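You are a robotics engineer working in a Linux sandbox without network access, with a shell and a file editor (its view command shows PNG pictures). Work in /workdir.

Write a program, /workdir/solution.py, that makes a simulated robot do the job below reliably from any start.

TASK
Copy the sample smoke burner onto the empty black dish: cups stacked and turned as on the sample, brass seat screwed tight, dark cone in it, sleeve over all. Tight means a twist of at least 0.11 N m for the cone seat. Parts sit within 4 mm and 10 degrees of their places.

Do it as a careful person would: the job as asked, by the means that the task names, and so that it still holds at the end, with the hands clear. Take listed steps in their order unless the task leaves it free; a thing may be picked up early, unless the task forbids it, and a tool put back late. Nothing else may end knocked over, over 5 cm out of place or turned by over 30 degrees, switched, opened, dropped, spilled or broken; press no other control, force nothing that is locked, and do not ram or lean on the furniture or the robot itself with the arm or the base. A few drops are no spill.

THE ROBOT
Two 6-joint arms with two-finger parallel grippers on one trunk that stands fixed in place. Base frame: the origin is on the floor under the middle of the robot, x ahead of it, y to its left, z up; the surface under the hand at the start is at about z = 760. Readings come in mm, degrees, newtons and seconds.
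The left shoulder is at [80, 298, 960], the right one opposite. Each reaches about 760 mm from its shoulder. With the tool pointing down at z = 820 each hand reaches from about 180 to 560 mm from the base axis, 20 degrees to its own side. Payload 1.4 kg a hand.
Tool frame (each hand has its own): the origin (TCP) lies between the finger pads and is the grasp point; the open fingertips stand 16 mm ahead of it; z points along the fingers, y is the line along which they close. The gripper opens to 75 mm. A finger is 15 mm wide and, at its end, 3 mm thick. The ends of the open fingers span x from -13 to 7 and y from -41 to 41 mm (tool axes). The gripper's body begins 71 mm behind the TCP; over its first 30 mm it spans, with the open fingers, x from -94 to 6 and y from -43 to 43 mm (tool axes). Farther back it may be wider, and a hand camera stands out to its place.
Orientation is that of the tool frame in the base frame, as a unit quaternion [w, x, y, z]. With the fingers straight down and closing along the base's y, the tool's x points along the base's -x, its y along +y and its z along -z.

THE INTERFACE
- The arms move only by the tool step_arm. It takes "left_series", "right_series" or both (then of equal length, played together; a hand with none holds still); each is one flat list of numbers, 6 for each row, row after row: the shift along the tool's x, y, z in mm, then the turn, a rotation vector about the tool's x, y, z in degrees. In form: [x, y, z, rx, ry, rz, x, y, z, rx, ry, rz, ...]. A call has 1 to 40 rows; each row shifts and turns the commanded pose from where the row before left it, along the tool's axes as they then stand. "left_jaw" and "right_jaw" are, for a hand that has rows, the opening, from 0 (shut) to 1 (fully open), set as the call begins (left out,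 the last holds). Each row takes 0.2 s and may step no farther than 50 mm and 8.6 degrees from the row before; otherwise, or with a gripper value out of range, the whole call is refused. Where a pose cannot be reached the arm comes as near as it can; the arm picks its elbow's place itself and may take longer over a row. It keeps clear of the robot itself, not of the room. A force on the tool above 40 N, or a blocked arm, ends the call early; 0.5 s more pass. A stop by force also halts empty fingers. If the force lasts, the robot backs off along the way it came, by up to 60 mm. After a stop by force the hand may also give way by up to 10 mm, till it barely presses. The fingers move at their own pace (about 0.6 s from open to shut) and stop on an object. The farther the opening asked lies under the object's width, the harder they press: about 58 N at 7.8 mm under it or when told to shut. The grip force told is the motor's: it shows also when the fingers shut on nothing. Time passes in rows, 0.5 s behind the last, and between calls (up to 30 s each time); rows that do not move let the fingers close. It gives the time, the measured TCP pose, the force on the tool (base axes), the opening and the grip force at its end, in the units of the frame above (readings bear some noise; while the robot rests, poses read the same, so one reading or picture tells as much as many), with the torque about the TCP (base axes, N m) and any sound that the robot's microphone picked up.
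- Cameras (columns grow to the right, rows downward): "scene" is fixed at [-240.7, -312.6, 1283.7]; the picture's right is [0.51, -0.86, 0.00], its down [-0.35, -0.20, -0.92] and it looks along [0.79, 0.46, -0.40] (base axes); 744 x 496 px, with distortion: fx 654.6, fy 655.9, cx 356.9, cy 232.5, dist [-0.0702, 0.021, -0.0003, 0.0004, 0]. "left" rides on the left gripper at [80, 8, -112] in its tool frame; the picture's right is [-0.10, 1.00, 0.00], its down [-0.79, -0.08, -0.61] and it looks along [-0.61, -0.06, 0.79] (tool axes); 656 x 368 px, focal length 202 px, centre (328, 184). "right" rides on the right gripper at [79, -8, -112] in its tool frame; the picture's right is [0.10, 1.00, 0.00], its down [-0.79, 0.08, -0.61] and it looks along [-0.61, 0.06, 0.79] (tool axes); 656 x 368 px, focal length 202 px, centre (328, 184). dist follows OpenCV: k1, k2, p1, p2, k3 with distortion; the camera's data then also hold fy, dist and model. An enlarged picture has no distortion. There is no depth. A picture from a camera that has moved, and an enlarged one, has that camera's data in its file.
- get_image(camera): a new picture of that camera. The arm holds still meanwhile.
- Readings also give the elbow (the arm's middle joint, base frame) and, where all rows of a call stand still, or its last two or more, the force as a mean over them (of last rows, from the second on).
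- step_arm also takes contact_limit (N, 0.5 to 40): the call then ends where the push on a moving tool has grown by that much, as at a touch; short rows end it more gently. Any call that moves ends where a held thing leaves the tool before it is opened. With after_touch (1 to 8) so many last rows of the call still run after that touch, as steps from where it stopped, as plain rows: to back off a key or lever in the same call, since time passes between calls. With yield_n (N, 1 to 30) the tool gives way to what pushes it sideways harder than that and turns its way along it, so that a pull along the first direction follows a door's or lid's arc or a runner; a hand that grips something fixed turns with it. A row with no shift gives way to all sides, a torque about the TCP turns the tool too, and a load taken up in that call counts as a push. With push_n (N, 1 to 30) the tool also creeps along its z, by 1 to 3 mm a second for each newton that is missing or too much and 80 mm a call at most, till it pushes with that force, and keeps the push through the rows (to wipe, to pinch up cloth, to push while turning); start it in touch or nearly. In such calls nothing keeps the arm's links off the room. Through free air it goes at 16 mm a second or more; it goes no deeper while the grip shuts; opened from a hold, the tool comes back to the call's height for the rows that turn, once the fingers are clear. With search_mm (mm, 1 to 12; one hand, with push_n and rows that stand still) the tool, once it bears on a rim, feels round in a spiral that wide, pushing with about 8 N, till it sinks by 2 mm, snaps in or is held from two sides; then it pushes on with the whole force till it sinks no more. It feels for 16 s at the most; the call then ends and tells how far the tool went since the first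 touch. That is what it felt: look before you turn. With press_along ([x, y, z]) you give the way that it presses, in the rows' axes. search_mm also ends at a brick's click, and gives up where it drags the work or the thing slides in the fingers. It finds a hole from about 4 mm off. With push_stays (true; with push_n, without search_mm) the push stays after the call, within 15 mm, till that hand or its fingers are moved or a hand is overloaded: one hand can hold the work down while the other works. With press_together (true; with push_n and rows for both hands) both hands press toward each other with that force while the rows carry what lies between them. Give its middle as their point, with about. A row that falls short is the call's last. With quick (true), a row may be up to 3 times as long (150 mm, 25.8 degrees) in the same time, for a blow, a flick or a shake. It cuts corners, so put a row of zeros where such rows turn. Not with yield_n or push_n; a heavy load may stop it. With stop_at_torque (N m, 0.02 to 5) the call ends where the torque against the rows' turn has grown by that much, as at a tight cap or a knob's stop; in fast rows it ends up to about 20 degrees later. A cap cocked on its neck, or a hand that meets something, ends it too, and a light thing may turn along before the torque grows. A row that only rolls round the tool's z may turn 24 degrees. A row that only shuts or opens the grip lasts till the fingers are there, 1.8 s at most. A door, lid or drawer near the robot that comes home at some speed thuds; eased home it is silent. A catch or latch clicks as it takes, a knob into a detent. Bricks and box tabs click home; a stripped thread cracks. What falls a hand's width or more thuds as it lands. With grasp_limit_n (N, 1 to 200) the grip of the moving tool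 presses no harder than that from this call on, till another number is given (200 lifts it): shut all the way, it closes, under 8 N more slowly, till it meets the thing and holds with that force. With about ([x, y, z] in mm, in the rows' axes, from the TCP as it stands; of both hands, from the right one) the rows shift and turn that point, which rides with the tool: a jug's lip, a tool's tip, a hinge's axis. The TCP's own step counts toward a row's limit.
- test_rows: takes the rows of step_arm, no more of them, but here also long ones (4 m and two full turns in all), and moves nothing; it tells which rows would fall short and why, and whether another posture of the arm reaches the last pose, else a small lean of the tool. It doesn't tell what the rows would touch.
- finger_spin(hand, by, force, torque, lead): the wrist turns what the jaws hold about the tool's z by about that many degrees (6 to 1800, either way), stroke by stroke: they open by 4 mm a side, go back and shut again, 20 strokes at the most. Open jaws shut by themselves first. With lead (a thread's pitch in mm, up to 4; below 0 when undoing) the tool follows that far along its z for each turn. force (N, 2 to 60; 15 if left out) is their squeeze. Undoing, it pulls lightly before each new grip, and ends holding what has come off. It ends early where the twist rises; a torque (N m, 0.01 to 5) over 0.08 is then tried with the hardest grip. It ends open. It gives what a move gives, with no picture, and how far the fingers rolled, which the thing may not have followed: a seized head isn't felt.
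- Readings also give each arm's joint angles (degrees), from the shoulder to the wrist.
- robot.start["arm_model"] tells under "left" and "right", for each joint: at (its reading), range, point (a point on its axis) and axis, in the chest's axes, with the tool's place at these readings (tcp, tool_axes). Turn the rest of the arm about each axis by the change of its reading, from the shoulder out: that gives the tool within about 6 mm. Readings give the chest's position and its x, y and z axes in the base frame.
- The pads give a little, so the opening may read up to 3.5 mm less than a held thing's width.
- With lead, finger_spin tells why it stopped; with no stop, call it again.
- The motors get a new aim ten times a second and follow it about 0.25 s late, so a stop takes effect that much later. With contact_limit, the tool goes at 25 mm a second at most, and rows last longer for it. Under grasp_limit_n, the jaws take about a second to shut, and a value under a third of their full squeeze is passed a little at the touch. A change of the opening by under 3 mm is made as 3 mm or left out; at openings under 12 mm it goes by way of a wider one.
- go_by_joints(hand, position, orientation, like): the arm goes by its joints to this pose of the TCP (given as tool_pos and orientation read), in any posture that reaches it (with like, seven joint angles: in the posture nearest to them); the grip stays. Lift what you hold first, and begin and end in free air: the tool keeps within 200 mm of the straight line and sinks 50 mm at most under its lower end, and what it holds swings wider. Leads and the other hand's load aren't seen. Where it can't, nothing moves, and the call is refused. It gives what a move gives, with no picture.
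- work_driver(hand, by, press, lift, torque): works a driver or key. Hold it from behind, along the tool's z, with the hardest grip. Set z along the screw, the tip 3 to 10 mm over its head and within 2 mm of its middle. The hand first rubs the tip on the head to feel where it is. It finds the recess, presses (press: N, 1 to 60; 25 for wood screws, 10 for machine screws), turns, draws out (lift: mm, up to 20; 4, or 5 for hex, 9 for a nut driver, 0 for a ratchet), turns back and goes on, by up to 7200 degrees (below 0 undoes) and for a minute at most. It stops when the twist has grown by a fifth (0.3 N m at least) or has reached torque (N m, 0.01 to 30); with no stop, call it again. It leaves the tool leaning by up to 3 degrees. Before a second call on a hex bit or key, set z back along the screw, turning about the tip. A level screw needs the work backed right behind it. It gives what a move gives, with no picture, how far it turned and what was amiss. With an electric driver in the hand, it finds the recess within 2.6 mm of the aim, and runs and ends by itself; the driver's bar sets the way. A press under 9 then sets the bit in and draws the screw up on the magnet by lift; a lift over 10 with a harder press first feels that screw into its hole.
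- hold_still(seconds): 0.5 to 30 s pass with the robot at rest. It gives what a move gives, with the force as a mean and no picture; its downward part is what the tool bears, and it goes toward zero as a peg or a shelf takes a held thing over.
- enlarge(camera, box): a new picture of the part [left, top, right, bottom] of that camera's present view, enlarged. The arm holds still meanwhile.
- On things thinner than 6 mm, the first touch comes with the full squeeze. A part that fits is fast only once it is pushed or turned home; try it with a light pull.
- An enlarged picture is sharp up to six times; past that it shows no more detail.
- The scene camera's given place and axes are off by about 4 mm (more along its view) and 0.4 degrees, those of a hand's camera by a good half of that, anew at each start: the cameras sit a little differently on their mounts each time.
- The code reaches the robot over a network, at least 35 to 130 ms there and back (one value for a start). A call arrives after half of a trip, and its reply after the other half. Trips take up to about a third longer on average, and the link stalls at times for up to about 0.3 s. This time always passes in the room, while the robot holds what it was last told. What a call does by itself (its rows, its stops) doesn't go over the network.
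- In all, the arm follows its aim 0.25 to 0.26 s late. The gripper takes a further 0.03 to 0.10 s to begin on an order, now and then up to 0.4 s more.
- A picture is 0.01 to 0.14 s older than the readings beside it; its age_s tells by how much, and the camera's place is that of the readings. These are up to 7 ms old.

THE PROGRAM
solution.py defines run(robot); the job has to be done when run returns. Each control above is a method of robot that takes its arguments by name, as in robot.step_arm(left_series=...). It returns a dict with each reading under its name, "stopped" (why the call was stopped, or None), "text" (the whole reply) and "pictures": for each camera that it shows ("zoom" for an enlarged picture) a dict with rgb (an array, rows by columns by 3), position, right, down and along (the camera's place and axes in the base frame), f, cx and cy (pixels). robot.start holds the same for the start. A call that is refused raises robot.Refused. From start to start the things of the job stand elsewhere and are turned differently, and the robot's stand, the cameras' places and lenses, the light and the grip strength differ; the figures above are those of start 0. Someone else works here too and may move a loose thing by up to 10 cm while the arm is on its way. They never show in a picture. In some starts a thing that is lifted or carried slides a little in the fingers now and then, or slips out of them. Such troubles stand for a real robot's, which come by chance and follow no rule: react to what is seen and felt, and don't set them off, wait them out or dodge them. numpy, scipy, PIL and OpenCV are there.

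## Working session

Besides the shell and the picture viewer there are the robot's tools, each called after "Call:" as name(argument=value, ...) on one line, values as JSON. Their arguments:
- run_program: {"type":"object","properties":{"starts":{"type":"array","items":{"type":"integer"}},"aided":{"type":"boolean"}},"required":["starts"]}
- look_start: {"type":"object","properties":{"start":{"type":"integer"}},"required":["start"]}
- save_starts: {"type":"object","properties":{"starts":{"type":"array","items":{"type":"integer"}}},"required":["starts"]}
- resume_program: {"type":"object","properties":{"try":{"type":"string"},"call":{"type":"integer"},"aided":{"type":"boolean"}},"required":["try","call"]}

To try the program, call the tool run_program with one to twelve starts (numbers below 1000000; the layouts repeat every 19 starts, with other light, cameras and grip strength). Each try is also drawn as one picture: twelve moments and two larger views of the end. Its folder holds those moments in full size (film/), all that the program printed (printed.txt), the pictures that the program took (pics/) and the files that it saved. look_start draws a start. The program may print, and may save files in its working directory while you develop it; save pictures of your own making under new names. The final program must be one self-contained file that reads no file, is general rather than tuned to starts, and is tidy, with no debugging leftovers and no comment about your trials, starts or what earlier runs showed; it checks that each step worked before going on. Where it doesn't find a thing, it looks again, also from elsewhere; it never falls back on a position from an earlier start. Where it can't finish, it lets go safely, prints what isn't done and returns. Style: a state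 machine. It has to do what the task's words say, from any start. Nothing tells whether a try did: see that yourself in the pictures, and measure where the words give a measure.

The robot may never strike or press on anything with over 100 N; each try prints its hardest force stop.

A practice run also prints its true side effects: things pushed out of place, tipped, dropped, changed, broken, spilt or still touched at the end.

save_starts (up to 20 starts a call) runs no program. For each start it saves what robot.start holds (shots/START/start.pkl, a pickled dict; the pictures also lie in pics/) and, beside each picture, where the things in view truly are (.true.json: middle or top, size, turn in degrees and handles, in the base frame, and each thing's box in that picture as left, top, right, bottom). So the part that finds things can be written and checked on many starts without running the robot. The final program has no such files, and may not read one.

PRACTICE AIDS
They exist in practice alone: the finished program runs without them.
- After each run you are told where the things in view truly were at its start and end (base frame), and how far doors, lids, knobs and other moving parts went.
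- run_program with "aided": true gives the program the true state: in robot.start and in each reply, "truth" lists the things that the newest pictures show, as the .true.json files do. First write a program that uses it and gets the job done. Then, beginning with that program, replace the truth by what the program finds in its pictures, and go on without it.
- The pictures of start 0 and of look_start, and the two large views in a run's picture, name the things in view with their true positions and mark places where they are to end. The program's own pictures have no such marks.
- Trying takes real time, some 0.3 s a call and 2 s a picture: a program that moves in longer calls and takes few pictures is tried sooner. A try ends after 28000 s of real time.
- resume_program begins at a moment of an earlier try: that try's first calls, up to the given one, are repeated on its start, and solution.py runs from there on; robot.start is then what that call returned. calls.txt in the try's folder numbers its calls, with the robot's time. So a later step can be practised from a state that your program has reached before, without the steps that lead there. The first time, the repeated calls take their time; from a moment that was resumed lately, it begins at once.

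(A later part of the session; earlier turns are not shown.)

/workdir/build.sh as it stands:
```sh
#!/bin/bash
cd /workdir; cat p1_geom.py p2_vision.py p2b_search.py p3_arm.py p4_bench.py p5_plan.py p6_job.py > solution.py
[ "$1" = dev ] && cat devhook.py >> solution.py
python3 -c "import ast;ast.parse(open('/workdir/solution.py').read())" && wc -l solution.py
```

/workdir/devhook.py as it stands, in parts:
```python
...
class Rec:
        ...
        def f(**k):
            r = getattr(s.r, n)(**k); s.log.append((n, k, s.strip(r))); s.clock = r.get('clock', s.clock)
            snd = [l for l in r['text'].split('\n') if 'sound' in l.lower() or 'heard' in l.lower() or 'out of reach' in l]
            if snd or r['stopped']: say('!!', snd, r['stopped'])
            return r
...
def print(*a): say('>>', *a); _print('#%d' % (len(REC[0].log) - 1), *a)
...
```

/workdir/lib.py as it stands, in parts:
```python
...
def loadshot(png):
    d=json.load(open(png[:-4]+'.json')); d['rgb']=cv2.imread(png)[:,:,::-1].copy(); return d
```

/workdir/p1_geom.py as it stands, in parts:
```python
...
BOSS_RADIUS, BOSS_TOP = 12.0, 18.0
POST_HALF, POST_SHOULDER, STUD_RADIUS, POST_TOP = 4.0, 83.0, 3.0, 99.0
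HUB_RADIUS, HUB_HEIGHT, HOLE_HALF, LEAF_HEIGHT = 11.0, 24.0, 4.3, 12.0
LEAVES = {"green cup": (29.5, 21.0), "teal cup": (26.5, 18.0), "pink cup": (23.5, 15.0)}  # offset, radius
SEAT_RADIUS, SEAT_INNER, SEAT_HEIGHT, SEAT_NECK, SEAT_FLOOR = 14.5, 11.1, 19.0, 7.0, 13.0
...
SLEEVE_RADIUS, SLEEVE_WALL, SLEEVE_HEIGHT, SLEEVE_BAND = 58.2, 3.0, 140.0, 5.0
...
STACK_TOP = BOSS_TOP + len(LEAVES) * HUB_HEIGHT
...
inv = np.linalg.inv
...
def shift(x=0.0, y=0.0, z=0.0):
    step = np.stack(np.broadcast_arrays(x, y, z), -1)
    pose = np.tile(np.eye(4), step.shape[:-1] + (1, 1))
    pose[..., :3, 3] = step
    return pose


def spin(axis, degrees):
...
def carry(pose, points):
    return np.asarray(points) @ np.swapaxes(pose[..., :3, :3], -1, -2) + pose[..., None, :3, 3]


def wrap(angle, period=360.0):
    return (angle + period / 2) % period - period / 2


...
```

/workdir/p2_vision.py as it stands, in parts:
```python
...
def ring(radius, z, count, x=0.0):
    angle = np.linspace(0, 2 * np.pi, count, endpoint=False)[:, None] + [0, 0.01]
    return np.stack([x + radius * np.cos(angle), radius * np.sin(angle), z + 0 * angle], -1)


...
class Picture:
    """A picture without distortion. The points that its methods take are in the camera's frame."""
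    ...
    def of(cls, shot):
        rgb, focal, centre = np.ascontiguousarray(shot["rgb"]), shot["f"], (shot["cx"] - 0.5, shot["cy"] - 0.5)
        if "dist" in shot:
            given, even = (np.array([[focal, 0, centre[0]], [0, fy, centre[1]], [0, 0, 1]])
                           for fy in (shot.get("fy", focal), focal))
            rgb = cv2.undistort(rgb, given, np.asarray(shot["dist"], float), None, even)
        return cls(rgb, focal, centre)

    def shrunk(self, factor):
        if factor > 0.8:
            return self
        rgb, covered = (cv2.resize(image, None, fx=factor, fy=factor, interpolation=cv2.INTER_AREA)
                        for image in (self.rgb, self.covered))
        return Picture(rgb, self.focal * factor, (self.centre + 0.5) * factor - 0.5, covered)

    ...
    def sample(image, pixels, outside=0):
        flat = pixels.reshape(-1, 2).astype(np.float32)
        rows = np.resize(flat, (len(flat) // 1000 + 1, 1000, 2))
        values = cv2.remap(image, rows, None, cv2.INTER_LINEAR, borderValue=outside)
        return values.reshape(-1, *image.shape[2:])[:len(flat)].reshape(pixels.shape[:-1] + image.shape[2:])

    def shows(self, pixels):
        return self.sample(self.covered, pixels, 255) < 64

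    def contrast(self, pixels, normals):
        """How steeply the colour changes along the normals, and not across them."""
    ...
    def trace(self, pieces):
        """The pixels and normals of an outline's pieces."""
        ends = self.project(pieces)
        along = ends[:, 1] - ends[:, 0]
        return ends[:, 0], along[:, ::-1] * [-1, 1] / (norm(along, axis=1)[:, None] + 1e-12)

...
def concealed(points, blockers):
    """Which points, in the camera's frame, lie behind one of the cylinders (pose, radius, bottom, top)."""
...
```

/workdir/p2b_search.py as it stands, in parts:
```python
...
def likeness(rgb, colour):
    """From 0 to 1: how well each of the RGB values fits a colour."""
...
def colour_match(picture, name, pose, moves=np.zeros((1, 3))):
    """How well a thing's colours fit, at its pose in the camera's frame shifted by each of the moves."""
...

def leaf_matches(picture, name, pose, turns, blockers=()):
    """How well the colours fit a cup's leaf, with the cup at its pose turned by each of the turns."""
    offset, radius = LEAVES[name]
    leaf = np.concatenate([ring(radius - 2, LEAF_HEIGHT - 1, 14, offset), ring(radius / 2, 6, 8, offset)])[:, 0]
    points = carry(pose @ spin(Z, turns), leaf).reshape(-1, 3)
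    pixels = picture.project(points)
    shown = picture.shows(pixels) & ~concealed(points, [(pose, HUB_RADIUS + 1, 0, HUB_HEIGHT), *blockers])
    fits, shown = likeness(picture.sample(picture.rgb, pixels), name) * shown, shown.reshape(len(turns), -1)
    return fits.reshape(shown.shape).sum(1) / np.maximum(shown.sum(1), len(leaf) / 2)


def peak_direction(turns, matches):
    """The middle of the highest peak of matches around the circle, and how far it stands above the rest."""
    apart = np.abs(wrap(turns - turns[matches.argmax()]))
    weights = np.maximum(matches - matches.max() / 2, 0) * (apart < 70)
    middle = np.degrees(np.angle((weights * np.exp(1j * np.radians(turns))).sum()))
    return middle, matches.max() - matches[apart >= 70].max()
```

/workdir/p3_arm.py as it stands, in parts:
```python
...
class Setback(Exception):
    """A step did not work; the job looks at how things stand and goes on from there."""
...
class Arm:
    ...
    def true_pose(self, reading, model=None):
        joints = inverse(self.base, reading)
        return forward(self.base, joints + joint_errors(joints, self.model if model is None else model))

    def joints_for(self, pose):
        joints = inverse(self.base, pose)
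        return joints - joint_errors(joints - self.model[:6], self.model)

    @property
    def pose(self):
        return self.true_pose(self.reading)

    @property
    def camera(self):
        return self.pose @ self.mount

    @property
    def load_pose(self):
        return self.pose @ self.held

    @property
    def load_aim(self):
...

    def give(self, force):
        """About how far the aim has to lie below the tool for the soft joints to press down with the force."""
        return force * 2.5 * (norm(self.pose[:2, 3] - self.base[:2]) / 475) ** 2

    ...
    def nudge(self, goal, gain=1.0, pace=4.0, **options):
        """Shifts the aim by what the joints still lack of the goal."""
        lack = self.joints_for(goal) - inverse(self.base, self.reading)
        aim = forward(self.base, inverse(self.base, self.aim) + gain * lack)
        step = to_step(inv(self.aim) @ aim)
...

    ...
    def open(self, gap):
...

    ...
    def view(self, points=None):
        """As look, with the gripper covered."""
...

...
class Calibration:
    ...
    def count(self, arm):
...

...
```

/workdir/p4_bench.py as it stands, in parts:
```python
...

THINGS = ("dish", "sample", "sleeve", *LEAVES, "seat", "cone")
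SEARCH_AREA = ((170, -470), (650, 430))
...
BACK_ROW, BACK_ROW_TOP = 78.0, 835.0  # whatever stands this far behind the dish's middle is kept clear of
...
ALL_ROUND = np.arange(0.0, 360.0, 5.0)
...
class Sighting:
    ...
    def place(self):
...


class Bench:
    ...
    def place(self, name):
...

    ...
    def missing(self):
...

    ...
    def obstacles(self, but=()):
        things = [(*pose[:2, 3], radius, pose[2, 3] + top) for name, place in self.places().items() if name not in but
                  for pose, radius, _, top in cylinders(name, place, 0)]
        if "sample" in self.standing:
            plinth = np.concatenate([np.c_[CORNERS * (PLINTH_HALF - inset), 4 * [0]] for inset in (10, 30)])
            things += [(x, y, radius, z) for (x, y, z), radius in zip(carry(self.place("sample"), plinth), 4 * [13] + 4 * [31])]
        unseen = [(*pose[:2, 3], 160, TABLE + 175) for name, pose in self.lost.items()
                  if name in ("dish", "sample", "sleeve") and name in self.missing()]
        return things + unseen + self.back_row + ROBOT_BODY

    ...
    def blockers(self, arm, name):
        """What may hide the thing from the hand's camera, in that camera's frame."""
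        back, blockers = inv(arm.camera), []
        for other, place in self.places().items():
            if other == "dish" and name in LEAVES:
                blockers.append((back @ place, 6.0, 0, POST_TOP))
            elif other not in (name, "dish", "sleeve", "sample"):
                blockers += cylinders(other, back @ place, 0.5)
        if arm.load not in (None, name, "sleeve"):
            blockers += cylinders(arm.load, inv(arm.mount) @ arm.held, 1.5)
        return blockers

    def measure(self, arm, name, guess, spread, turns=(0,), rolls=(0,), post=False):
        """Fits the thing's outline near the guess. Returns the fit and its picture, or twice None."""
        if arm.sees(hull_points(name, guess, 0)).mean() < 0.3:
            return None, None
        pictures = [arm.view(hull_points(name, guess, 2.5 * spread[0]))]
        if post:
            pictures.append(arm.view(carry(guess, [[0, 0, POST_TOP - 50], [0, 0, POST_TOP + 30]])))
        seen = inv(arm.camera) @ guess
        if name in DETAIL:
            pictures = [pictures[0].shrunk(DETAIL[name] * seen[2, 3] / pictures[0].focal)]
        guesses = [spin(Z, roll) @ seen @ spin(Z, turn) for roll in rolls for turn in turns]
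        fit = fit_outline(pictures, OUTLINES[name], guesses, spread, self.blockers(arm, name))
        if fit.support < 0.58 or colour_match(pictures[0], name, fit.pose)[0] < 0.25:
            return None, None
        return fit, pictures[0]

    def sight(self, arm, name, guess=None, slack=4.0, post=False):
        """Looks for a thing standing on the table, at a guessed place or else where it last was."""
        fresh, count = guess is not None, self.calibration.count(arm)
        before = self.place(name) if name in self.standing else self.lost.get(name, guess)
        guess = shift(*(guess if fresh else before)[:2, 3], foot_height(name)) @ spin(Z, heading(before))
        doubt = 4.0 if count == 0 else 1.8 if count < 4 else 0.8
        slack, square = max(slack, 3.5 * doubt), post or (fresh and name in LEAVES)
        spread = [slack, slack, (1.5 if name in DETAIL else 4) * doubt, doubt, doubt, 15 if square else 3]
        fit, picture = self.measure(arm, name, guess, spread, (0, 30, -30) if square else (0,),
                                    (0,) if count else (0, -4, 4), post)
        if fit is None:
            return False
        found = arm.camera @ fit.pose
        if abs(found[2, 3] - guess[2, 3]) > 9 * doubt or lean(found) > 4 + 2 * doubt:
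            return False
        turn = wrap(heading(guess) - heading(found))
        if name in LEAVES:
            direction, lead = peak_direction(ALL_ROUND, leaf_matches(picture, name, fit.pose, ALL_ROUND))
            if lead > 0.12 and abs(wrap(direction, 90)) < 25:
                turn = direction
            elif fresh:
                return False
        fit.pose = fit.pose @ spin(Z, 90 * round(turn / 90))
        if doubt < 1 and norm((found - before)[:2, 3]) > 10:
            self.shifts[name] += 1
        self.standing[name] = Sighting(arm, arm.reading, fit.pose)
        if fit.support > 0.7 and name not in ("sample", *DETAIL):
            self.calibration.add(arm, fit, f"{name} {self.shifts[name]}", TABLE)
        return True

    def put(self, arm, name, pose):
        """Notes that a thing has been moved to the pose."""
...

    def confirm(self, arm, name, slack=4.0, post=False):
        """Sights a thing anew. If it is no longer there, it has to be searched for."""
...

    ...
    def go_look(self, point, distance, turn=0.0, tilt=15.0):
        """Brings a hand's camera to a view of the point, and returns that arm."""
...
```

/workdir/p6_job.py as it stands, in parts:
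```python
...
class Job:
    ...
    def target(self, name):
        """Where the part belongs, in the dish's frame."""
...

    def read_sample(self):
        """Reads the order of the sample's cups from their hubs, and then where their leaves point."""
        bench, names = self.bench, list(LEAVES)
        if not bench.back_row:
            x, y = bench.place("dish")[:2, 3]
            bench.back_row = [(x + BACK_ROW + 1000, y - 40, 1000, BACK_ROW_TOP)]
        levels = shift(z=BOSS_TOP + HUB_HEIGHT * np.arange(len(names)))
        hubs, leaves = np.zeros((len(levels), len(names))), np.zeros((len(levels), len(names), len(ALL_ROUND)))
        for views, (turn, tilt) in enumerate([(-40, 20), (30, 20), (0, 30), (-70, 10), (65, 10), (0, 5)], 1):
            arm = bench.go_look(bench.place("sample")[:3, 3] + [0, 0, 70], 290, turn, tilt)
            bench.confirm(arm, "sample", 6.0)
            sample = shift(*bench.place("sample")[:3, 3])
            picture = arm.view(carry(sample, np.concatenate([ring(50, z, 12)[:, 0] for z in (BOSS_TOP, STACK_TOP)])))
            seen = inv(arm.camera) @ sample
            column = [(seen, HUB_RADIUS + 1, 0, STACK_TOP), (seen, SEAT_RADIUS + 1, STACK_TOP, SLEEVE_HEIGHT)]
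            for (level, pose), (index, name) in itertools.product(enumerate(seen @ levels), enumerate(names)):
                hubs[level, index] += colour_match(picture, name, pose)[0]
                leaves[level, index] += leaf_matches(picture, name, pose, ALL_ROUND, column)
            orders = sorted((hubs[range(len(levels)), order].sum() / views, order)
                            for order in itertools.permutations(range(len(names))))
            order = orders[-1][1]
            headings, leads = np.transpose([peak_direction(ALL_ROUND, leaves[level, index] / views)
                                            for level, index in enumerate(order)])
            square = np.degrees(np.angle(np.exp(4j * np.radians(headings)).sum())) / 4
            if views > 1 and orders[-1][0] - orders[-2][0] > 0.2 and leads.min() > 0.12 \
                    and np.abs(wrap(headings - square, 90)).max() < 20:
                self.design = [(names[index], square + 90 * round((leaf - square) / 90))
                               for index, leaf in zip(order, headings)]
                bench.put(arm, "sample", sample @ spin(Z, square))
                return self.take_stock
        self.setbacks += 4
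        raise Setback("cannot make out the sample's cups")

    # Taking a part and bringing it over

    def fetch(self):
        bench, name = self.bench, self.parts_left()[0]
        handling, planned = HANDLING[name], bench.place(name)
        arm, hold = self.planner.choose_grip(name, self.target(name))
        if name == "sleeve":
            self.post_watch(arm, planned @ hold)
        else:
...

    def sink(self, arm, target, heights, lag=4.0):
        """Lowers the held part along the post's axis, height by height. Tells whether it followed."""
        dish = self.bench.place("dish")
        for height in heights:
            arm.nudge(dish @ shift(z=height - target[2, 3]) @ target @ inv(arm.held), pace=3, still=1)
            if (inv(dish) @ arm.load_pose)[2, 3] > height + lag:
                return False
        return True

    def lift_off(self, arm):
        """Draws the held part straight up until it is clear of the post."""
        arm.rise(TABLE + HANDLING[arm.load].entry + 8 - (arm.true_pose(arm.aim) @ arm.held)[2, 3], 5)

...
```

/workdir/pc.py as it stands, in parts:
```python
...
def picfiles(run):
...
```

```bash
cd /workdir && python3 - <<'E'
import re
def sub(f,a,b):
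    s=open(f).read(); assert s.count(a)==1,(f,a,s.count(a)); open(f,'w').write(s.replace(a,b))
sub('p1_geom.py','4.3, 12.0\n','4.3, 11.0\n')
sub('p1_geom.py','{"green cup": (29.5, 21.0), "teal cup": (26.5, 18.0), "pink cup": (23.5, 15.0)}','{"green cup": (29.0, 21.0), "teal cup": (26.0, 18.0), "pink cup": (23.0, 15.5)}')
s=open('p2b_search.py').read()
a=s.index('def leaf_matches'); b=s.index('def peak_direction')
s=s[:a]+'''def leaf_matches(picture, name, pose, turns, blockers=()):
    """How well colours and edges fit a cup's leaf, with the cup at its pose turned by each of the turns."""
    offset, radius = LEAVES[name]
    picture = picture.shrunk(pose[2, 3] / picture.focal)
    rim = carry(pose @ spin(Z, turns), ring(radius - 0.7, LEAF_HEIGHT, 30, offset).reshape(-1, 3)).reshape(-1, 2, 3)
    pixels, normals = picture.trace(rim)
    shown = picture.shows(pixels) & ~concealed(rim[:, 0], [(pose, HUB_RADIUS + 1, 0, HUB_HEIGHT), *blockers])
    shown = shown.reshape(len(turns), -1)
    inward = pixels.reshape(*shown.shape, 2)
    inward = 0.88 * inward + 0.12 * inward.mean(1, keepdims=True)
    strength = picture.contrast(pixels[:, None], normals).reshape(shown.shape)
    colours, edges = ((fits * shown).sum(1) / np.maximum(shown.sum(1), 15)
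                      for fits in (likeness(picture.sample(picture.rgb, inward), name), strength / (strength + 6)))
    return 4 * colours * edges ** 2


'''+s[b:]
open('p2b_search.py','w').write(s)
sub('p4_bench.py','if fit.support < 0.58 or colour_match(pictures[0], name, fit.pose)[0] < 0.25:','if fit.support < 0.58 or (name not in BULKY and colour_match(pictures[0], name, fit.pose)[0] < 0.25):')
sub('p4_bench.py','THINGS = ("dish", "sample", "sleeve", *LEAVES, "seat", "cone")','BULKY = ("dish", "sample", "sleeve")\nTHINGS = (*BULKY, *LEAVES, "seat", "cone")')
sub('p4_bench.py','if name in ("dish", "sample", "sleeve") and name in self.missing()]','if name in BULKY and name in self.missing()]')
sub('p4_bench.py','elif other not in (name, "dish", "sleeve", "sample"):','elif other not in (name, *BULKY):')
s=open('p6_job.py').read()
a=s.index('    def sink('); b=s.index('    def lift_off')
s=s[:a]+'''    def sink(self, arm, target, heights, lag=3.0):
        """Lowers the held part along the post's axis, height by height. Tells whether it followed."""
        dish, free = self.bench.place("dish"), arm.pressing
        for height in heights:
            goal = dish @ shift(z=height - target[2, 3]) @ target @ inv(arm.held)
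            arm.nudge(goal, pace=3, still=1)
            while (arm.pose - goal)[2, 3] > lag:
                if arm.pressing - free > 13:
                    return False
                arm.nudge(goal, 0.7, pace=3, still=1)
        return True

'''+s[b:]
open('p6_job.py','w').write(s)
sub('p3_arm.py','''    def give(self, force):''','''    @property
    def pressing(self):
        """How far the aim lies below the tool."""
        return (self.reading - self.aim)[2, 3]

    def give(self, force):''')
E
cat > t13b.py <<'E'
from lib import *
import sys
from pc import picfiles
ALL=np.arange(0,360,5.)
for run in sys.argv[1:]:
    m, log = picfiles('runs/'+run); FITS,_ = pickle.load(open(f'runs/{run}/fits.pkl','rb'))
    for n in LEAVES:
        print(n, ' '.join('%.0f/%.2f'%peak_direction(ALL,leaf_matches(Picture.of(loadshot(m[f[0]])),n,f[7],ALL)) for f in FITS if f[2]==n and f[3] and f[8] is None))
    for call, hand, name, ok, sup, col, cam, pose, load in [f for f in FITS if f[2]=='sample' and f[0]>66][:6]:
        p = Picture.of(loadshot(m[call+1])); seen = inv(cam) @ shift(*(cam@pose)[:3,3]-[0,0,2])
        column = [(seen, HUB_RADIUS + 1, 0, STACK_TOP), (seen, SEAT_RADIUS + 1, STACK_TOP, SLEEVE_HEIGHT)]
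        print(call, *['%5.0f %.2f |'%peak_direction(ALL,leaf_matches(p, n, seen @ shift(z=BOSS_TOP+24*lv), ALL, column)) for lv,n in enumerate(LEAVES)], np.array([[colour_match(p,n,seen @ shift(z=BOSS_TOP+24*lv))[0] for n in LEAVES] for lv in range(3)]).ravel())
E
python3 t13b.py 011_start0 011_start1; ./build.sh dev
```

```text
green cup -91/2.34 -2/2.38 5/1.02 -0/2.49 -2/2.20 0/2.33 -1/2.45 -1/1.53
teal cup -178/2.10 2/2.37 -0/1.98 0/2.13 1/1.55
pink cup -180/2.69 1/2.70 -0/2.93 -0/2.92 102/0.01 1/2.37
69  -100 0.57 |   167 1.11 |    81 1.72 | [0.18 0.12 0.03 0.03 0.1  0.24 0.   0.   0.53]
72  -103 1.58 |   170 1.44 |    81 0.95 | [0.15 0.36 0.   0.   0.51 0.13 0.   0.   0.52]
75  -100 1.27 |   168 1.54 |    79 2.33 | [0.   0.75 0.   0.   0.42 0.14 0.   0.   0.47]
78  -102 0.23 |   166 0.61 |    79 0.73 | [0.09 0.07 0.24 0.   0.02 0.24 0.   0.   0.47]
81  -103 0.96 |   172 0.85 |    85 1.28 | [0.36 0.13 0.01 0.   0.09 0.06 0.   0.   0.36]
84  -104 0.87 |   169 1.17 |    76 1.55 | [0.   0.42 0.   0.03 0.1  0.03 0.   0.   0.37]
green cup 93/1.97 2/2.07 2/1.94 1/2.42 2/2.26 3/2.50
teal cup 92/2.64 1/2.52 1/2.33 2/2.70 1/2.12 1/2.10
pink cup 92/2.86 3/2.80 1/2.79 7/0.44 1/2.34 1/2.52 1/2.15
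69  -106 0.25 |  -174 0.92 |    94 1.88 | [0.33 0.03 0.15 0.   0.07 0.69 0.   0.   0.55]
72   -85 1.28 |  -174 1.57 |    97 1.33 | [0.   0.67 0.   0.   0.41 0.18 0.   0.   0.57]
75   -85 1.16 |  -176 1.65 |    95 2.29 | [0.   0.85 0.   0.   0.35 0.19 0.   0.   0.57]
78  -106 0.31 |  -173 0.91 |    94 1.87 | [0.32 0.04 0.15 0.   0.07 0.63 0.   0.   0.57]
81   -86 1.16 |  -173 1.62 |    96 1.13 | [0.1  0.45 0.   0.   0.52 0.14 0.   0.   0.58]
84   -85 1.22 |  -177 1.23 |    95 2.40 | [0.   0.54 0.   0.   0.26 0.18 0.   0.   0.56]
1851 solution.py
```

```bash
cd /workdir && cat > t13b.py <<'E'
from lib import *
import sys
from pc import picfiles
ALL=np.arange(0,360,5.)
for run in sys.argv[1:]:
    m, log = picfiles('runs/'+run); FITS,_ = pickle.load(open(f'runs/{run}/fits.pkl','rb'))
    S=0
    for v,(call, hand, name, ok, sup, col, cam, pose, load) in enumerate([f for f in FITS if f[2]=='sample' and f[0]>66][:4],1):
        p = Picture.of(loadshot(m[call+1])); seen = inv(cam) @ shift(*(cam@pose)[:3,3]-[0,0,2])
        column = [(seen, HUB_RADIUS + 1, 0, STACK_TOP), (seen, SEAT_RADIUS + 1, STACK_TOP, SLEEVE_HEIGHT)]
        S=S+np.array([[leaf_matches(p, n, seen @ shift(z=BOSS_TOP+24*lv), ALL, column) for n in LEAVES] for lv in range(3)])
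        print(call,(S.max(-1)/v).ravel())
E
python3 t13b.py 011_start0 011_start1
```

```text
69 [0.59 0.36 0.2  0.13 1.21 1.73 0.22 0.1  2.02]
72 [1.12 0.18 0.1  0.14 1.23 0.86 0.11 0.09 1.56]
75 [1.1  0.15 0.07 0.13 1.36 0.6  0.07 0.1  1.88]
78 [0.87 0.14 0.28 0.12 1.13 0.48 0.08 0.09 1.64]
69 [0.27 0.48 1.01 0.1  0.98 0.15 0.14 0.11 2.14]
72 [0.73 0.24 0.51 0.18 1.32 0.14 0.1  0.09 1.75]
75 [0.88 0.19 0.34 0.3  1.45 0.25 0.07 0.09 1.99]
78 [0.7  0.28 0.55 0.23 1.34 0.23 0.08 0.1  1.99]
```

```bash
cd /workdir && cat > ed.py <<'E'
def sub(f,a,b):
    s=open(f).read(); assert s.count(a)==1,(f,a,s.count(a)); open(f,'w').write(s.replace(a,b))
def block(f,a,b,new):
    s=open(f).read(); assert s.count(a)==1,(f,a,s.count(a)); i=s.index(a); j=s.index(b,i+len(a)) if b else len(s); open(f,'w').write(s[:i]+new+s[j:])
E
python3 - <<'E'
from ed import *
block('p6_job.py','    def read_sample(self):','    # Taking a part','''    def read_sample(self):
        """Reads, from several sides, at which level each of the sample's leaves sits and where it points."""
        bench, names = self.bench, list(LEAVES)
        x, y = bench.place("dish")[:2, 3]
        bench.back_row = [(x + BACK_ROW + 1000, y - 40, 1000, BACK_ROW_TOP)]
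        levels = range(len(names))
        matches = np.zeros((len(levels), len(names), len(ALL_ROUND)))
        for views, (turn, tilt) in enumerate([(-40, 20), (0, 30), (30, 20), (65, 10), (0, 5), (-70, 10)], 1):
            arm = bench.go_look(bench.place("sample")[:3, 3] + [0, 0, 70], 290, turn, tilt)
            bench.confirm(arm, "sample", 6.0)
            sample = shift(*bench.place("sample")[:3, 3])
            picture = arm.view(carry(sample, np.concatenate([ring(50, z, 12)[:, 0] for z in (BOSS_TOP, STACK_TOP)])))
            seen = inv(arm.camera) @ sample
            column = [(seen, HUB_RADIUS + 1, 0, STACK_TOP), (seen, SEAT_RADIUS + 1, STACK_TOP, SLEEVE_HEIGHT)]
            matches += [[leaf_matches(picture, name, seen @ shift(z=BOSS_TOP + level * HUB_HEIGHT), ALL_ROUND, column)
                         for name in names] for level in levels]
            (second, _), (best, order) = sorted((matches[levels, order].max(-1).sum() / views, order)
                                                for order in itertools.permutations(levels))[-2:]
            headings, leads = np.transpose([peak_direction(ALL_ROUND, row / views) for row in matches[levels, order]])
            square = np.degrees(np.angle(np.exp(4j * np.radians(headings)).sum())) / 4
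            if views > 2 and best - second > 0.4 and leads.min() > 0.2 and np.abs(wrap(headings - square, 90)).max() < 20:
                self.design = [(names[index], square + 90 * round((leaf - square) / 90))
                               for index, leaf in zip(order, headings)]
                bench.put(arm, "sample", sample @ spin(Z, square))
                return self.take_stock
        self.setbacks += 4
        raise Setback("cannot make out the sample's cups")

''')
sub('p4_bench.py','if lead > 0.12 and','if lead > 0.3 and')
E
./build.sh dev
```

```text
1846 solution.py
```

Call:
run_program(starts=[0,1])

```text
start 0: the program ran to its end; ended at 866 s after 650 calls; force stops 0; side effects: none; picture: runs/012_start0/film.png
truly, at the start (base frame, mm): burner dish middle [485.0, 90.0, 809.0], turned -92.0 degrees; large leaf cup middle [371.0, 37.0, 772.0], turned -99.0 degrees; medium leaf cup middle [354.0, 214.0, 772.0], turned 179.0 degrees; small leaf cup middle [359.0, 115.0, 772.0], turned -174.0 degrees; backflow cone middle [357.0, 298.0, 776.0], turned -98.0 degrees; wind sleeve middle [510.0, -60.0, 830.0], turned 90.0 degrees; cone seat middle [369.0, -39.0, 769.0], turned -44.0 degrees; sample burner middle [482.0, 266.0, 846.0], turned -103.0 degrees; incense cone middle [628.0, -156.0, 783.0], turned -150.0 degrees; incense cone middle [630.0, -137.0, 783.0], turned -110.0 degrees; incense cone middle [648.0, -158.0, 783.0], turned 50.0 degrees; incense cone middle [632.0, -118.0, 783.0], turned -70.0 degrees; incense cone middle [682.0, -383.0, 782.0], turned 30.0 degrees; incense cone middle [649.0, -139.0, 783.0], turned 90.0 degrees; tub lid middle [660.0, -130.0, 817.0], turned 85.0 degrees; incense cone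 middle [667.0, -160.0, 783.0], turned -110.0 degrees
truly, at the end (base frame, mm): burner dish middle [396.0, 148.0, 809.0], turned -101.0 degrees; large leaf cup middle [392.0, 129.0, 790.0], turned -101.0 degrees; medium leaf cup middle [379.0, 152.0, 814.0], turned 168.0 degrees; small leaf cup middle [399.0, 162.0, 838.0], turned 79.0 degrees; backflow cone middle [396.0, 148.0, 880.0], turned -179.0 degrees; wind sleeve middle [396.0, 150.0, 838.0], turned 120.0 degrees; cone seat middle [396.0, 148.0, 859.0], turned 4.0 degrees; sample burner middle [482.0, 266.0, 846.0], turned -103.0 degrees
truly, parts that move: ink pad lid turns from 0 (shut) to 170 (open) degrees: -0 at the start, -0 to -0 on the way, -0 at the end
#229 stack_cup: the pink cup does not slide down the post
#526 twist on the seat: 0.25 N m
#603 lower_sleeve: the sleeve is not seen in the fingers
#650 the burner is built

start 1: the program ran to its end; ended at 484 s after 533 calls; force stops 1, the hardest at 44 N; side effects: smoke medium is still touched; picture: runs/012_start1/film.png
truly, at the start (base frame, mm): burner dish middle [528.0, 47.0, 809.0], turned -89.0 degrees; large leaf cup middle [408.0, -172.0, 772.0], turned 129.0 degrees; medium leaf cup middle [386.0, 264.0, 772.0], turned 92.0 degrees; small leaf cup middle [440.0, 164.0, 772.0], turned 68.0 degrees; backflow cone middle [417.0, 99.0, 776.0], turned -29.0 degrees; wind sleeve middle [544.0, -126.0, 830.0], turned 98.0 degrees; cone seat middle [413.0, -86.0, 769.0], turned 23.0 degrees; sample burner middle [571.0, 218.0, 846.0], turned -86.0 degrees
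truly, at the end (base frame, mm): burner dish middle [485.0, 56.0, 809.0], turned -91.0 degrees; large leaf cup middle [485.0, 36.0, 790.0], turned -91.0 degrees; medium leaf cup middle [264.0, 357.0, 988.0], turned -106.0 degrees; small leaf cup middle [440.0, 164.0, 772.0], turned 68.0 degrees; backflow cone middle [417.0, 99.0, 776.0], turned -29.0 degrees; wind sleeve middle [544.0, -126.0, 830.0], turned 98.0 degrees; cone seat middle [413.0, -86.0, 769.0], turned 23.0 degrees; sample burner middle [571.0, 218.0, 846.0], turned -86.0 degrees
truly, parts that move: ink pad lid turns from 0 (shut) to 170 (open) degrees: -0 at the start, -0 to -0 on the way, -0 at the end
#129 stack_cup: the green cup does not slide down the post
#172 stack_cup: the green cup does not slide down the post
#231 stack_cup: the left arm stopped early (out of reach)
#268 stack_cup: the left arm stopped early (stopped in row 12 (left hand): the force on the tool passed its limit at 44 N (the readings are from after the stop); the commanded pose is now the measured one)
#358 search: cannot find the teal cup
#445 search: cannot find the teal cup
#533 search: cannot find the teal cup
#533 not done: teal cup, pink cup, seat, cone, sleeve
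```

```bash
cd /workdir && sed -n '/== read_sample/,/== screw/p' runs/012_start0/trace.txt | grep -v leaf | cut -c1-135
```

```text
#61 == read_sample t 49
#64 l sample OK sup 0.84 n152 col 0.54 d [ 2.5 -3.2 -0.1  0.1] at [475.7 267.2 785.9] h 0 lean 0.3 
#67 l sample OK sup 0.81 n157 col 0.60 d [-1.8  1.9 -2.8  0.1] at [473.9 269.2 783.2] h 0 lean 0.1 
#70 l sample OK sup 0.87 n142 col 0.55 d [ 0.1  0.8 -0.8 -0.1] at [473.9 270.0 785.2] h 0 lean 0.1 
#71 == fetch t 63
#71 grip green cup left tilt 20
#73 l green cup OK sup 0.95 n82 col 1.00 d [-2.6 -2.2  1.2 -1.0] at [366.6  60.1 761.2] h -98 lean 0.4 
#78 l settled [ 1.0  0.5  0.5 -0.1  0.3  0.2] F [ 0.7 -0.1 -0.8]
#79 l green cup OK sup 0.93 n82 col 1.00 d [-0.7  1.0  1.3  0.0] at [368.8  60.2 761.3] h -98 lean 0.6 
#82 l settled [ 0.3 -0.1  0.6  0.0  0.1 -0.1] F [-0.7  1.1  0.7]
#84 l shut 21.1
#86 l green cup OK sup 0.96 n53 col 0.95 d [-0.4 -1.5  0.5 -0.3] at [366.4  61.8 779.5] h -98 lean 1.0 held
#86 == stack_cup t 79
#88 l green cup OK sup 1.00 n53 col 0.89 d [ 0.2 -0.1  0.1  0.0] at [479.8  93.5 878.0] h -92 lean 0.1 held
#90 l dish OK sup 0.94 n295 col 0.66 d [0.9 0.6 3.1 0.7] at [481.7  94.8 763.1] h -1 lean 0.3 
#96 l settled [ 2.3  0.8  2.3  0.0  0.3 -0.1] F [ 4.7 -2.0  1.1]
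#97 l green cup OK sup 1.00 n52 col 0.93 d [ 0.2 -0.0  0.1  0.1] at [479.6  95.5 862.7] h -91 lean 0.2 held
#99 l dish OK sup 0.95 n275 col 0.59 d [-0.6 -1.5  2.0  0.1] at [480.2  93.0 762.0] h -1 lean 0.3 
#105 l settled [-0.5  0.2 -0.0 -0.0 -0.1  0.1] F [-0.4 -0.3 -0.2]
#106 l green cup OK sup 1.00 n52 col 0.91 d [ 0.1 -0.1  0.2  0.0] at [481.2  93.0 865.6] h -91 lean 0.1 held
#108 l dish OK sup 0.96 n274 col 0.62 d [-0.2 -0.5  1.0 -0.1] at [480.5  92.6 761.0] h -1 lean 0.2 
#117 sink True [ 0.2 -0.9 -2.2 -0.1 -0.0 -0.2] F [0.0 0.8 2.6]
#119 == check_cup t 113
#120 l dish OK sup 0.96 n174 col 0.29 d [-0.4  0.1  0.7  0.3] at [480.5  92.8 760.7] h -1 lean 0.2 
#121 l green cup OK sup 0.89 n45 col 0.91 d [ 0.1  0.3 -2.5  0.0] at [481.1  92.7 776.1] h -91 lean 0.4 
#121 == fetch t 113
#121 grip teal cup left tilt 28
#123 l teal cup OK sup 0.99 n82 col 1.00 d [ 0.4 -3.7 -0.1 -0.1] at [363.9 216.4 759.9] h 180 lean 0.1 
#125 l settled [ 0.7 -0.5  0.9 -0.0 -0.1  0.1] F [1.0 0.5 0.6]
#126 l teal cup OK sup 0.99 n82 col 0.95 d [-0.4 -0.4  0.4 -0.3] at [364.6 216.7 760.4] h 180 lean 0.0 
#128 l settled [ 0.4  0.3  0.3 -0.2  0.3  0.2] F [ 1.3 -0.4  0.4]
#130 l shut 20.8
#132 l teal cup OK sup 1.00 n52 col 0.49 d [-0.8 -0.2 -0.2  0.2] at [361.1 218.8 780.9] h 180 lean 0.4 held
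#132 == stack_cup t 127
#134 l teal cup OK sup 1.00 n52 col 0.60 d [-0.0 -0.0 -0.4  0.3] at [481.0  93.5 875.3] h 180 lean 0.3 held
#136 l dish OK sup 0.98 n165 col 0.39 d [-0.5  0.4  0.3 -1.1] at [480.4  93.1 760.3] h -2 lean 0.4 
#140 l settled [ 0.4  0.1 -0.1  0.1 -0.0 -0.0] F [ 0.6 -0.9 -1.2]
#141 l teal cup OK sup 1.00 n52 col 0.61 d [-0.1  0.0  0.1  0.2] at [480.2  92.9 864.3] h 178 lean 0.2 held
#143 l dish OK sup 0.97 n133 col 0.32 d [0.6 0.6 0.5 0.2] at [481.1  93.7 760.5] h -2 lean 0.3 
#149 l settled [ 0.1 -1.0 -0.2 -0.1  0.0  0.0] F [-1.5  0.8 -1.0]
#150 l teal cup OK sup 1.00 n52 col 0.59 d [ 0.1  0.1 -0.1 -0.1] at [481.3  92.6 864.5] h 178 lean 0.1 held
#152 l dish OK sup 0.95 n132 col 0.29 d [-0.4  0.5  0.0  0.5] at [480.8  94.0 760.0] h -1 lean 0.4 
#158 l settled [-0.8 -0.4  0.1  0.1  0.0 -0.1] F [ 1.7 -0.8  0.3]
#159 l teal cup OK sup 1.00 n52 col 0.57 d [-0.2 -0.0 -0.0  0.1] at [481.8  93.9 864.3] h 179 lean 0.1 held
#161 l dish OK sup 0.96 n135 col 0.30 d [ 1.0  1.2  0.5 -0.1] at [481.8  95.0 760.5] h -1 lean 0.4 
#167 l settled [-0.3 -0.1 -0.3 -0.1  0.1  0.0] F [-2.0  0.7 -0.9]
#168 l teal cup OK sup 1.00 n52 col 0.56 d [-0.3  0.3 -0.1  0.1] at [482.2  94.5 864.7] h 179 lean 0.1 held
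#170 l dish OK sup 0.99 n140 col 0.29 d [-0.7 -0.6  0.2 -0.2] at [481.1  94.2 760.2] h -1 lean 0.4 
#177 sink True [-0.1 -0.5 -0.4  0.3  0.2  0.1] F [ 0.4 -0.7  0.1]
#179 == check_cup t 166
#180 l dish OK sup 0.96 n136 col 0.22 d [ 0.1  0.2  0.2 -0.1] at [481.3  94.3 760.2] h -2 lean 0.3 
#181 l teal cup OK sup 0.98 n52 col 0.92 d [ 0.8  1.0 -1.3  0.3] at [480.5  93.1 800.9] h 179 lean 1.4 
#181 == fetch t 166
#181 grip pink cup left tilt 20
#183 l pink cup OK sup 0.96 n82 col 1.00 d [ 0.1 -2.9 -0.6 -0.8] at [367.4 117.4 759.4] h -173 lean 0.2 
#185 l settled [ 0.5 -0.3  0.2  0.4  0.0 -0.5] F [-0.8 -0.5  1.0]
#186 l pink cup OK sup 0.98 n82 col 1.00 d [-0.6 -1.0 -0.5 -0.1] at [367.9 118.5 759.5] h -173 lean 0.2 
#187 l settled [-0.2  0.6  0.1  0.0  0.1  0.4] F [-0.6  0.2  0.2]
#189 l shut 21.3
#191 l pink cup OK sup 1.00 n53 col 1.00 d [-0.1  0.0 -0.2  1.3] at [366.6 120.0 782.4] h -172 lean 0.9 held
#191 == stack_cup t 178
#193 l pink cup OK sup 0.96 n53 col 0.44 d [ 0.7 -0.7  0.1  0.4] at [481.4  92.8 879.0] h 89 lean 0.5 held
#195 l dish OK sup 0.95 n150 col 0.30 d [ 0.8 -1.5 -0.1  0.5] at [482.1  92.6 759.9] h -1 lean 0.3 
#199 l settled [ 0.5 -0.1 -0.1  0.2  0.2 -0.2] F [-1.5  0.9 -0.4]
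#200 l pink cup OK sup 0.98 n53 col 0.44 d [-0.1 -0.0 -0.0  0.2] at [481.6  92.9 863.8] h 89 lean 0.1 held
#202 l dish OK sup 0.93 n127 col 0.17 d [ -0.6  -0.4  -0.1 -24.5] at [481.5  92.3 759.9] h -26 lean 0.3 
#204 l settled [-0.1  0.0 -0.4 -0.0 -0.1 -0.0] F [-1.0 -0.3 -0.2]
#205 l pink cup OK sup 1.00 n53 col 0.50 d [0.2 0.1 0.3 0.0] at [481.5  92.5 864.6] h 65 lean 0.2 held
#207 l dish OK sup 0.89 n126 col 0.30 d [ 0.2  0.3 -0.3 40.4] at [481.8  92.4 759.7] h 15 lean 0.4 
#211 l settled [-0.4  0.2 -0.4  0.1 -0.2 -0.2] F [-1.7  0.1 -0.4]
#212 l pink cup OK sup 1.00 n54 col 0.44 d [-0.1 -0.2  0.1 -0.1] at [482.3  92.3 864.3] h 105 lean 0.3 held
#214 l dish OK sup 0.95 n132 col 0.00 d [  0.2   0.2   0.5 -16.0] at [481.8  92.7 760.5] h -1 lean 0.2 
#220 l settled [ 0.4 -0.1  0.6 -0.0  0.1 -0.3] F [ 0.7  0.3 -0.2]
#221 l pink cup OK sup 0.98 n53 col 0.45 d [ 0.1 -0.1  0.2 -0.0] at [481.7  92.9 863.9] h 89 lean 0.1 held
#223 l dish OK sup 0.97 n126 col 0.11 d [  0.1  -0.3   0.1 -25.2] at [481.9  92.5 760.1] h -26 lean 0.3 
#228 sink False [-0.0  0.1 15.3 -0.0  0.1  0.0] F [-0.7  0.7  5.3]
#229 >> stack_cup: the pink cup does not slide down the post
#229 == recover t 216
#231 l pink cup OK sup 1.00 n53 col 0.50 d [0.5 0.2 0.3 0.3] at [481.3  92.5 867.2] h 64 lean 1.0 held
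#232 == set_aside t 218
#232 spot [351.9 162.5 760.0] 119.99999999999999
#234 l pink cup OK sup 1.00 n53 col 0.85 d [ 0.0 -0.1 -0.7  0.0] at [351.1 162.5 781.1] h 120 lean 0.6 held
#237 l settled [ 0.1  0.1  0.6  0.0  0.0 -0.1] F [ 2.1 -0.3 -1.0]
#240 == fetch t 232
#240 grip pink cup left tilt 20
#242 l pink cup OK sup 0.93 n82 col 1.00 d [ 1.4 -0.2 -0.6  0.5] at [352.2 162.3 759.4] h 120 lean 0.3 
#247 l settled [ 0.2 -1.0 -0.6  0.0 -0.2  0.1] F [ 3.3 -0.4 -1.9]
#248 l pink cup OK sup 0.88 n82 col 1.00 d [-1.1  0.9  0.4 -0.0] at [352.1 160.9 760.4] h 120 lean 0.2 
#250 l settled [ 0.0  0.4  0.5 -0.1  0.0 -0.1] F [-1.1 -0.1  0.2]
#252 l shut 20.7
#254 l pink cup OK sup 0.90 n53 col 0.91 d [-0.1  0.4  0.4  0.5] at [348.9 162.7 781.7] h 121 lean 0.8 held
#254 == stack_cup t 247
#256 l pink cup OK sup 0.94 n53 col 0.77 d [-0.2  0.1 -0.1 -0.2] at [480.7  91.9 878.9] h 64 lean 0.4 held
#258 l dish OK sup 0.93 n221 col 0.19 d [-0.4  1.0 -0.1 25.3] at [482.0  93.5 759.9] h -1 lean 0.2 
#264 l settled [-0.1 -0.0  1.0  0.0  0.1  0.0] F [ 0.5  0.6 -0.6]
#265 l pink cup OK sup 0.94 n53 col 0.43 d [-0.2 -0.6 -0.4  0.5] at [483.0  93.2 862.7] h 89 lean 0.6 held
#267 l dish OK sup 0.95 n191 col 0.22 d [-0.7 -0.7  0.1 -0.7] at [481.3  92.8 760.1] h -2 lean 0.2 
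#273 l settled [ 0.8 -0.6  0.3  0.2  0.2  0.2] F [0.0 1.0 0.6]
#274 l pink cup OK sup 0.96 n53 col 0.57 d [-0.7  0.2  0.1  0.1] at [480.3  91.4 863.7] h 88 lean 0.1 held
#276 l dish OK sup 0.97 n182 col 0.15 d [-0.1 -0.0  0.1  0.8] at [481.3  92.7 760.1] h -1 lean 0.2 
#277 l settled [ 0.3 -0.2  0.3  0.1  0.1  0.2] F [-0.9  0.7 -0.8]
#278 l pink cup OK sup 0.96 n53 col 0.49 d [-0.1 -0.0  0.2 -0.0] at [481.0  92.3 863.9] h 89 lean 0.1 held
#280 l dish OK sup 0.97 n189 col 0.15 d [0.3 0.5 0.2 0.0] at [481.6  93.1 760.2] h -1 lean 0.2 
#286 l settled [ 0.4 -0.0 -0.4  0.1  0.0  0.2] F [ 3.5 -1.7 -0.3]
#287 l pink cup OK sup 0.96 n53 col 0.49 d [-0.3 -0.2  0.1  0.1] at [481.3  92.7 864.5] h 89 lean 0.1 held
#289 l dish OK sup 0.97 n193 col 0.15 d [ 0.5  0.9  0.5 -0.3] at [482.2  94.0 760.5] h -1 lean 0.1 
#294 sink True [-0.3  0.4 -2.5 -0.1  0.2 -0.0] F [ 0.5 -0.2  0.9]
#296 == check_cup t 281
#297 l dish OK sup 0.90 n108 col 0.17 d [-0.3 -0.6  0.6  0.0] at [481.9  93.3 760.6] h -1 lean 0.2 
#298 l pink cup OK sup 0.95 n45 col 0.66 d [ 0.3  0.0 -2.2  0.1] at [481.9  93.5 824.4] h 89 lean 0.6 
#298 == fetch t 281
#298 grip seat left tilt 20
#300 l seat OK sup 0.90 n111 col 0.92 d [-1.0 -0.2 -0.2 -0.0] at [364.3 -37.4 759.8] h 2 lean 0.3 
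#302 l settled [-0.2 -1.0  0.1  0.4 -0.1  0.3] F [-0.2  0.1  0.8]
#303 l seat OK sup 0.90 n112 col 0.98 d [-0.8 -0.3  0.1  0.0] at [363.6 -37.7 760.1] h 2 lean 0.3 
#305 l settled [-0.5  0.7  0.1 -0.1 -0.0  0.0] F [-0.3  0.4  1.3]
#307 l shut 27.9
#309 l seat OK sup 0.92 n76 col 0.81 d [ 0.4 -0.8  0.2 -0.0] at [361.8 -35.6 776.6] h 1 lean 0.5 held
#309 == start_seat t 294
#311 l seat OK sup 0.92 n76 col 0.74 d [-0.1 -0.4 -0.0 -0.0] at [478.1  92.9 875.4] h 69 lean 0.6 held
#313 l dish OK sup 0.97 n134 col 0.18 d [0.3 0.8 0.1 0.2] at [482.2  94.1 760.1] h -1 lean 0.2 
#318 l settled [-0.4  0.0 -0.1 -0.1  0.2 -0.0] F [-2.4  1.3 -1.7]
#319 l seat OK sup 0.91 n76 col 0.74 d [ 0.3 -0.4  0.7 -0.0] at [482.9  94.3 865.0] h 69 lean 0.0 held
#321 l dish OK sup 1.00 n115 col 0.17 d [ 0.1 -0.2  0.6  0.2] at [482.3  93.7 760.6] h -1 lean 0.2 
#324 sink True [-1.1  0.8  6.0 -0.1  0.1 -0.1] F [ 4.2 -2.1  0.5]
#327 l seat OK sup 0.86 n76 col 0.88 d [ 0.6  0.9  0.1 -0.0] at [482.0  94.1 852.6] h -11 lean 0.9 held
#328 l dish OK sup 0.94 n112 col 0.13 d [-0.3  0.0 -0.9  0.0] at [482.0  93.7 759.7] h -1 lean 0.3 
#330 l seat OK sup 0.86 n76 col 0.88 d [ 0.1 -0.0 -0.0 -0.0] at [476.8  96.4 854.6] h -11 lean 1.6 held
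#331 l dish NO sup 0.58 n111 col 0.06 d [-4.6  0.1 -5.0 -0.0] at [477.7  93.9 755.6] h -1 lean 1.6 
#333 == screw t 318 turned 80 idle []
```

```bash
cd /workdir && sed -n '/#333 == screw/,$p' runs/012_start0/trace.txt | grep -v -e leaf -e settled -e shut | cut -c1-135 | awk 'NR<8 || NR>44'
```

```text
#333 == screw t 318 turned 80 idle []
#333 stroke left [12, np.float64(30.0), 120]
#335 l seat OK sup 0.87 n97 col 0.69 d [-7.0  4.5 -1.0  0.0] at [475.4  98.3 852.8] h -1 lean 0.1 
#343 == screw t 336 turned 199 idle [3.2]
#345 l seat OK sup 0.92 n111 col 0.62 d [-1.1  0.6 -0.0  0.0] at [474.3  98.9 852.3] h -1 lean 0.1 
#351 == screw t 354 turned 319 idle [3.9]
#353 l seat OK sup 0.91 n110 col 0.64 d [0.2 0.7 0.1 0.0] at [474.5  99.6 852.0] h -1 lean 0.1 
#529 grip cone left tilt 20
#531 l cone OK sup 0.90 n40 col 1.00 d [-1.6  1.7  0.4  0.0] at [349.8 300.3 760.4] h 1 lean 0.2 
#535 l cone OK sup 0.90 n39 col 1.00 d [0.6 0.4 0.2 0.0] at [350.3 300.7 760.2] h 1 lean 0.2 
#541 l cone OK sup 0.85 n18 col 1.00 d [ 0.2  0.2 -0.2  0.0] at [348.5 300.7 783.1] h 1 lean 1.3 held
#541 == set_cone t 754
#543 l cone OK sup 0.75 n18 col 0.91 d [-0.8 -0.4  0.1  0.0] at [390.8 153.2 889.4] h -80 lean 2.0 held
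#544 l seat OK sup 0.89 n103 col 0.70 d [-0.4 -0.9 -2.7 -0.0] at [390.5 149.8 848.8] h -1 lean 0.3 
#550 l cone OK sup 0.70 n18 col 0.88 d [ 0.4  0.6 -0.4 -0.0] at [391.1 149.1 875.1] h -81 lean 0.3 held
#551 l seat OK sup 0.92 n76 col 0.79 d [ 1.3  1.7 -0.2  0.0] at [391.8 151.5 848.6] h -1 lean 0.1 
#558 l cone OK sup 0.65 n18 col 0.91 d [-0.1  0.2 -0.2 -0.0] at [391.5 152.1 874.4] h -81 lean 0.5 held
#559 l seat OK sup 0.92 n72 col 0.82 d [-0.0 -0.3 -0.2  0.0] at [391.8 151.2 848.4] h -1 lean 0.3 
#566 l cone OK sup 0.65 n18 col 0.87 d [ 0.5  0.4 -0.1 -0.0] at [392.4 150.5 875.5] h -81 lean 0.8 held
#567 l seat OK sup 0.89 n76 col 0.86 d [ 0.0 -0.1 -0.0 -0.0] at [391.8 151.1 848.4] h -1 lean 0.2 
#572 l cone OK sup 0.65 n18 col 0.88 d [-0.1  0.1  0.2  0.0] at [391.8 151.9 875.7] h -81 lean 0.4 held
#573 l seat OK sup 0.89 n73 col 0.73 d [-0.7 -1.2 -0.2  0.0] at [391.1 149.9 848.2] h -1 lean 0.2 
#575 sink True [ 0.2  0.1 -1.4  0.1  0.1  0.2] F [ 5.6 -2.1  1.4]
#578 l seat OK sup 0.93 n74 col 0.58 d [ 0.4 -0.3  0.3  0.0] at [391.6 149.6 848.5] h -1 lean 0.3 
#579 l cone OK sup 0.93 n29 col 1.00 d [ 0.4 -0.9 -1.3 -0.0] at [390.7 149.1 863.2] h -81 lean 1.3 
#579 == fetch t 785
#579 grip sleeve right tilt 44
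#581 l dish OK sup 0.86 n101 col 0.15 d [2.0 2.5 1.1 0.0] at [393.5 152.1 761.1] h -1 lean 0.3 
#583 r sleeve OK sup 0.89 n120 col 0.47 d [-0.9  1.8 -0.6  0.0] at [508.5 -55.3 759.4] h 1 lean 0.3 
#586 r sleeve OK sup 0.87 n116 col 0.47 d [ 0.6 -0.5 -0.6  0.1] at [509.8 -56.5 759.4] h 1 lean 0.2 
#592 r sleeve OK sup 0.80 n81 col 0.50 d [-0.5 -0.2  1.2 -0.0] at [495.0 -64.9 765.0] h 1 lean 3.4 held
#592 == lower_sleeve t 806
#594 l dish OK sup 0.88 n101 col 0.15 d [0.0 0.0 0.8 0.0] at [393.5 152.2 760.8] h -1 lean 0.3 
#596 l sleeve NO sup 0.52 n164 col 0.62 d [ 1.2 -0.7 -5.8  0.0] at [392.9 150.3 905.0] h 19 lean 0.6 
#597 l sleeve OK sup 0.61 n168 col 0.62 d [ 1.5  0.2 -5.8  0.0] at [392.8 151.3 905.0] h 19 lean 0.5 
#600 l sleeve OK sup 0.60 n168 col 0.52 d [-0.4  0.5 -1.6 -0.0] at [393.0 153.6 847.3] h 19 lean 0.4 
#602 l sleeve NO sup 0.57 n168 col 0.48 d [-0.0  1.2  1.7 -0.0] at [393.2 153.4 821.0] h 20 lean 0.4 
#603 l sleeve NO sup 0.57 n168 col 0.47 d [ 0.6  1.2  1.7 -0.0] at [393.8 153.7 821.0] h 20 lean 0.6 
#603 >> lower_sleeve: the sleeve is not seen in the fingers
#603 == recover t 818
#606 r sleeve OK sup 0.62 n84 col 0.32 d [-1.6 -2.4  5.8  0.0] at [393.9 149.3 825.3] h 20 lean 2.6 held
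#606 == lower_sleeve t 820
#608 l dish OK sup 0.89 n98 col 0.15 d [-0.1 -0.3  0.5  0.0] at [393.3 151.9 760.5] h -1 lean 0.3 
#610 l sleeve NO sup 0.39 n168 col 0.24 d [ 0.0  1.8 -5.2 -0.0] at [390.8 152.5 904.3] h 30 lean 2.0 
#611 l sleeve OK sup 0.65 n168 col 0.61 d [ 0.8  2.8 -6.3  0.0] at [390.9 153.8 903.2] h 30 lean 3.0 
#613 l sleeve OK sup 0.59 n168 col 0.58 d [-0.9  1.0  1.0 -0.0] at [391.8 152.1 848.8] h 29 lean 1.0 
#615 l sleeve NO sup 0.57 n168 col 0.54 d [1.0 0.3 0.9 0.0] at [394.4 153.1 821.0] h 30 lean 0.6 
#616 l sleeve OK sup 0.60 n168 col 0.53 d [1.1 0.3 1.0 0.0] at [394.4 153.2 821.0] h 30 lean 0.7 
#619 l sleeve NO sup 0.53 n168 col 0.53 d [ 1.0 -3.0 -1.3 -0.0] at [396.5 151.4 795.8] h 30 lean 0.8 
#620 l sleeve OK sup 0.59 n168 col 0.53 d [ 0.1 -3.5 -1.3  0.0] at [395.9 150.4 795.8] h 30 lean 0.5 
#623 l sleeve OK sup 0.58 n168 col 0.53 d [ 2.0  0.2  0.2 -0.0] at [394.1 153.6 795.6] h 30 lean 0.4 
#625 l sleeve OK sup 0.58 n168 col 0.53 d [-0.1 -0.2  0.0 -0.0] at [393.8 151.7 795.9] h 30 lean 0.2 
#631 l sleeve OK sup 0.64 n168 col 0.52 d [-0.1  0.5  0.1  0.0] at [393.3 153.4 780.1] h 29 lean 0.2 
#636 l sleeve OK sup 0.62 n168 col 0.51 d [-0.9  1.7 -0.3  0.0] at [391.8 152.0 779.4] h 29 lean 0.2 
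#638 l sleeve OK sup 0.66 n168 col 0.50 d [ 0.0 -0.1  0.2  0.0] at [392.3 152.5 780.3] h 29 lean 0.2 
#642 l sleeve OK sup 0.60 n168 col 0.46 d [0.3 0.3 0.1 0.0] at [393.7 152.4 771.2] h 30 lean 0.4 
#646 l dish OK sup 0.85 n100 col 0.15 d [0.1 0.1 0.5 0.0] at [393.3 152.0 760.5] h -1 lean 0.2 
#647 l sleeve OK sup 0.63 n168 col 0.45 d [ 0.2  0.6 -0.6  0.0] at [393.1 152.6 764.8] h 29 lean 0.1 
#647 == finish t 852
#650 >> the burner is built
#650 design [('green cup', np.float64(-100.13996207604448)), ('teal cup', np.float64(169.86003792395553)), ('pink cup', np.float64(79.8
```

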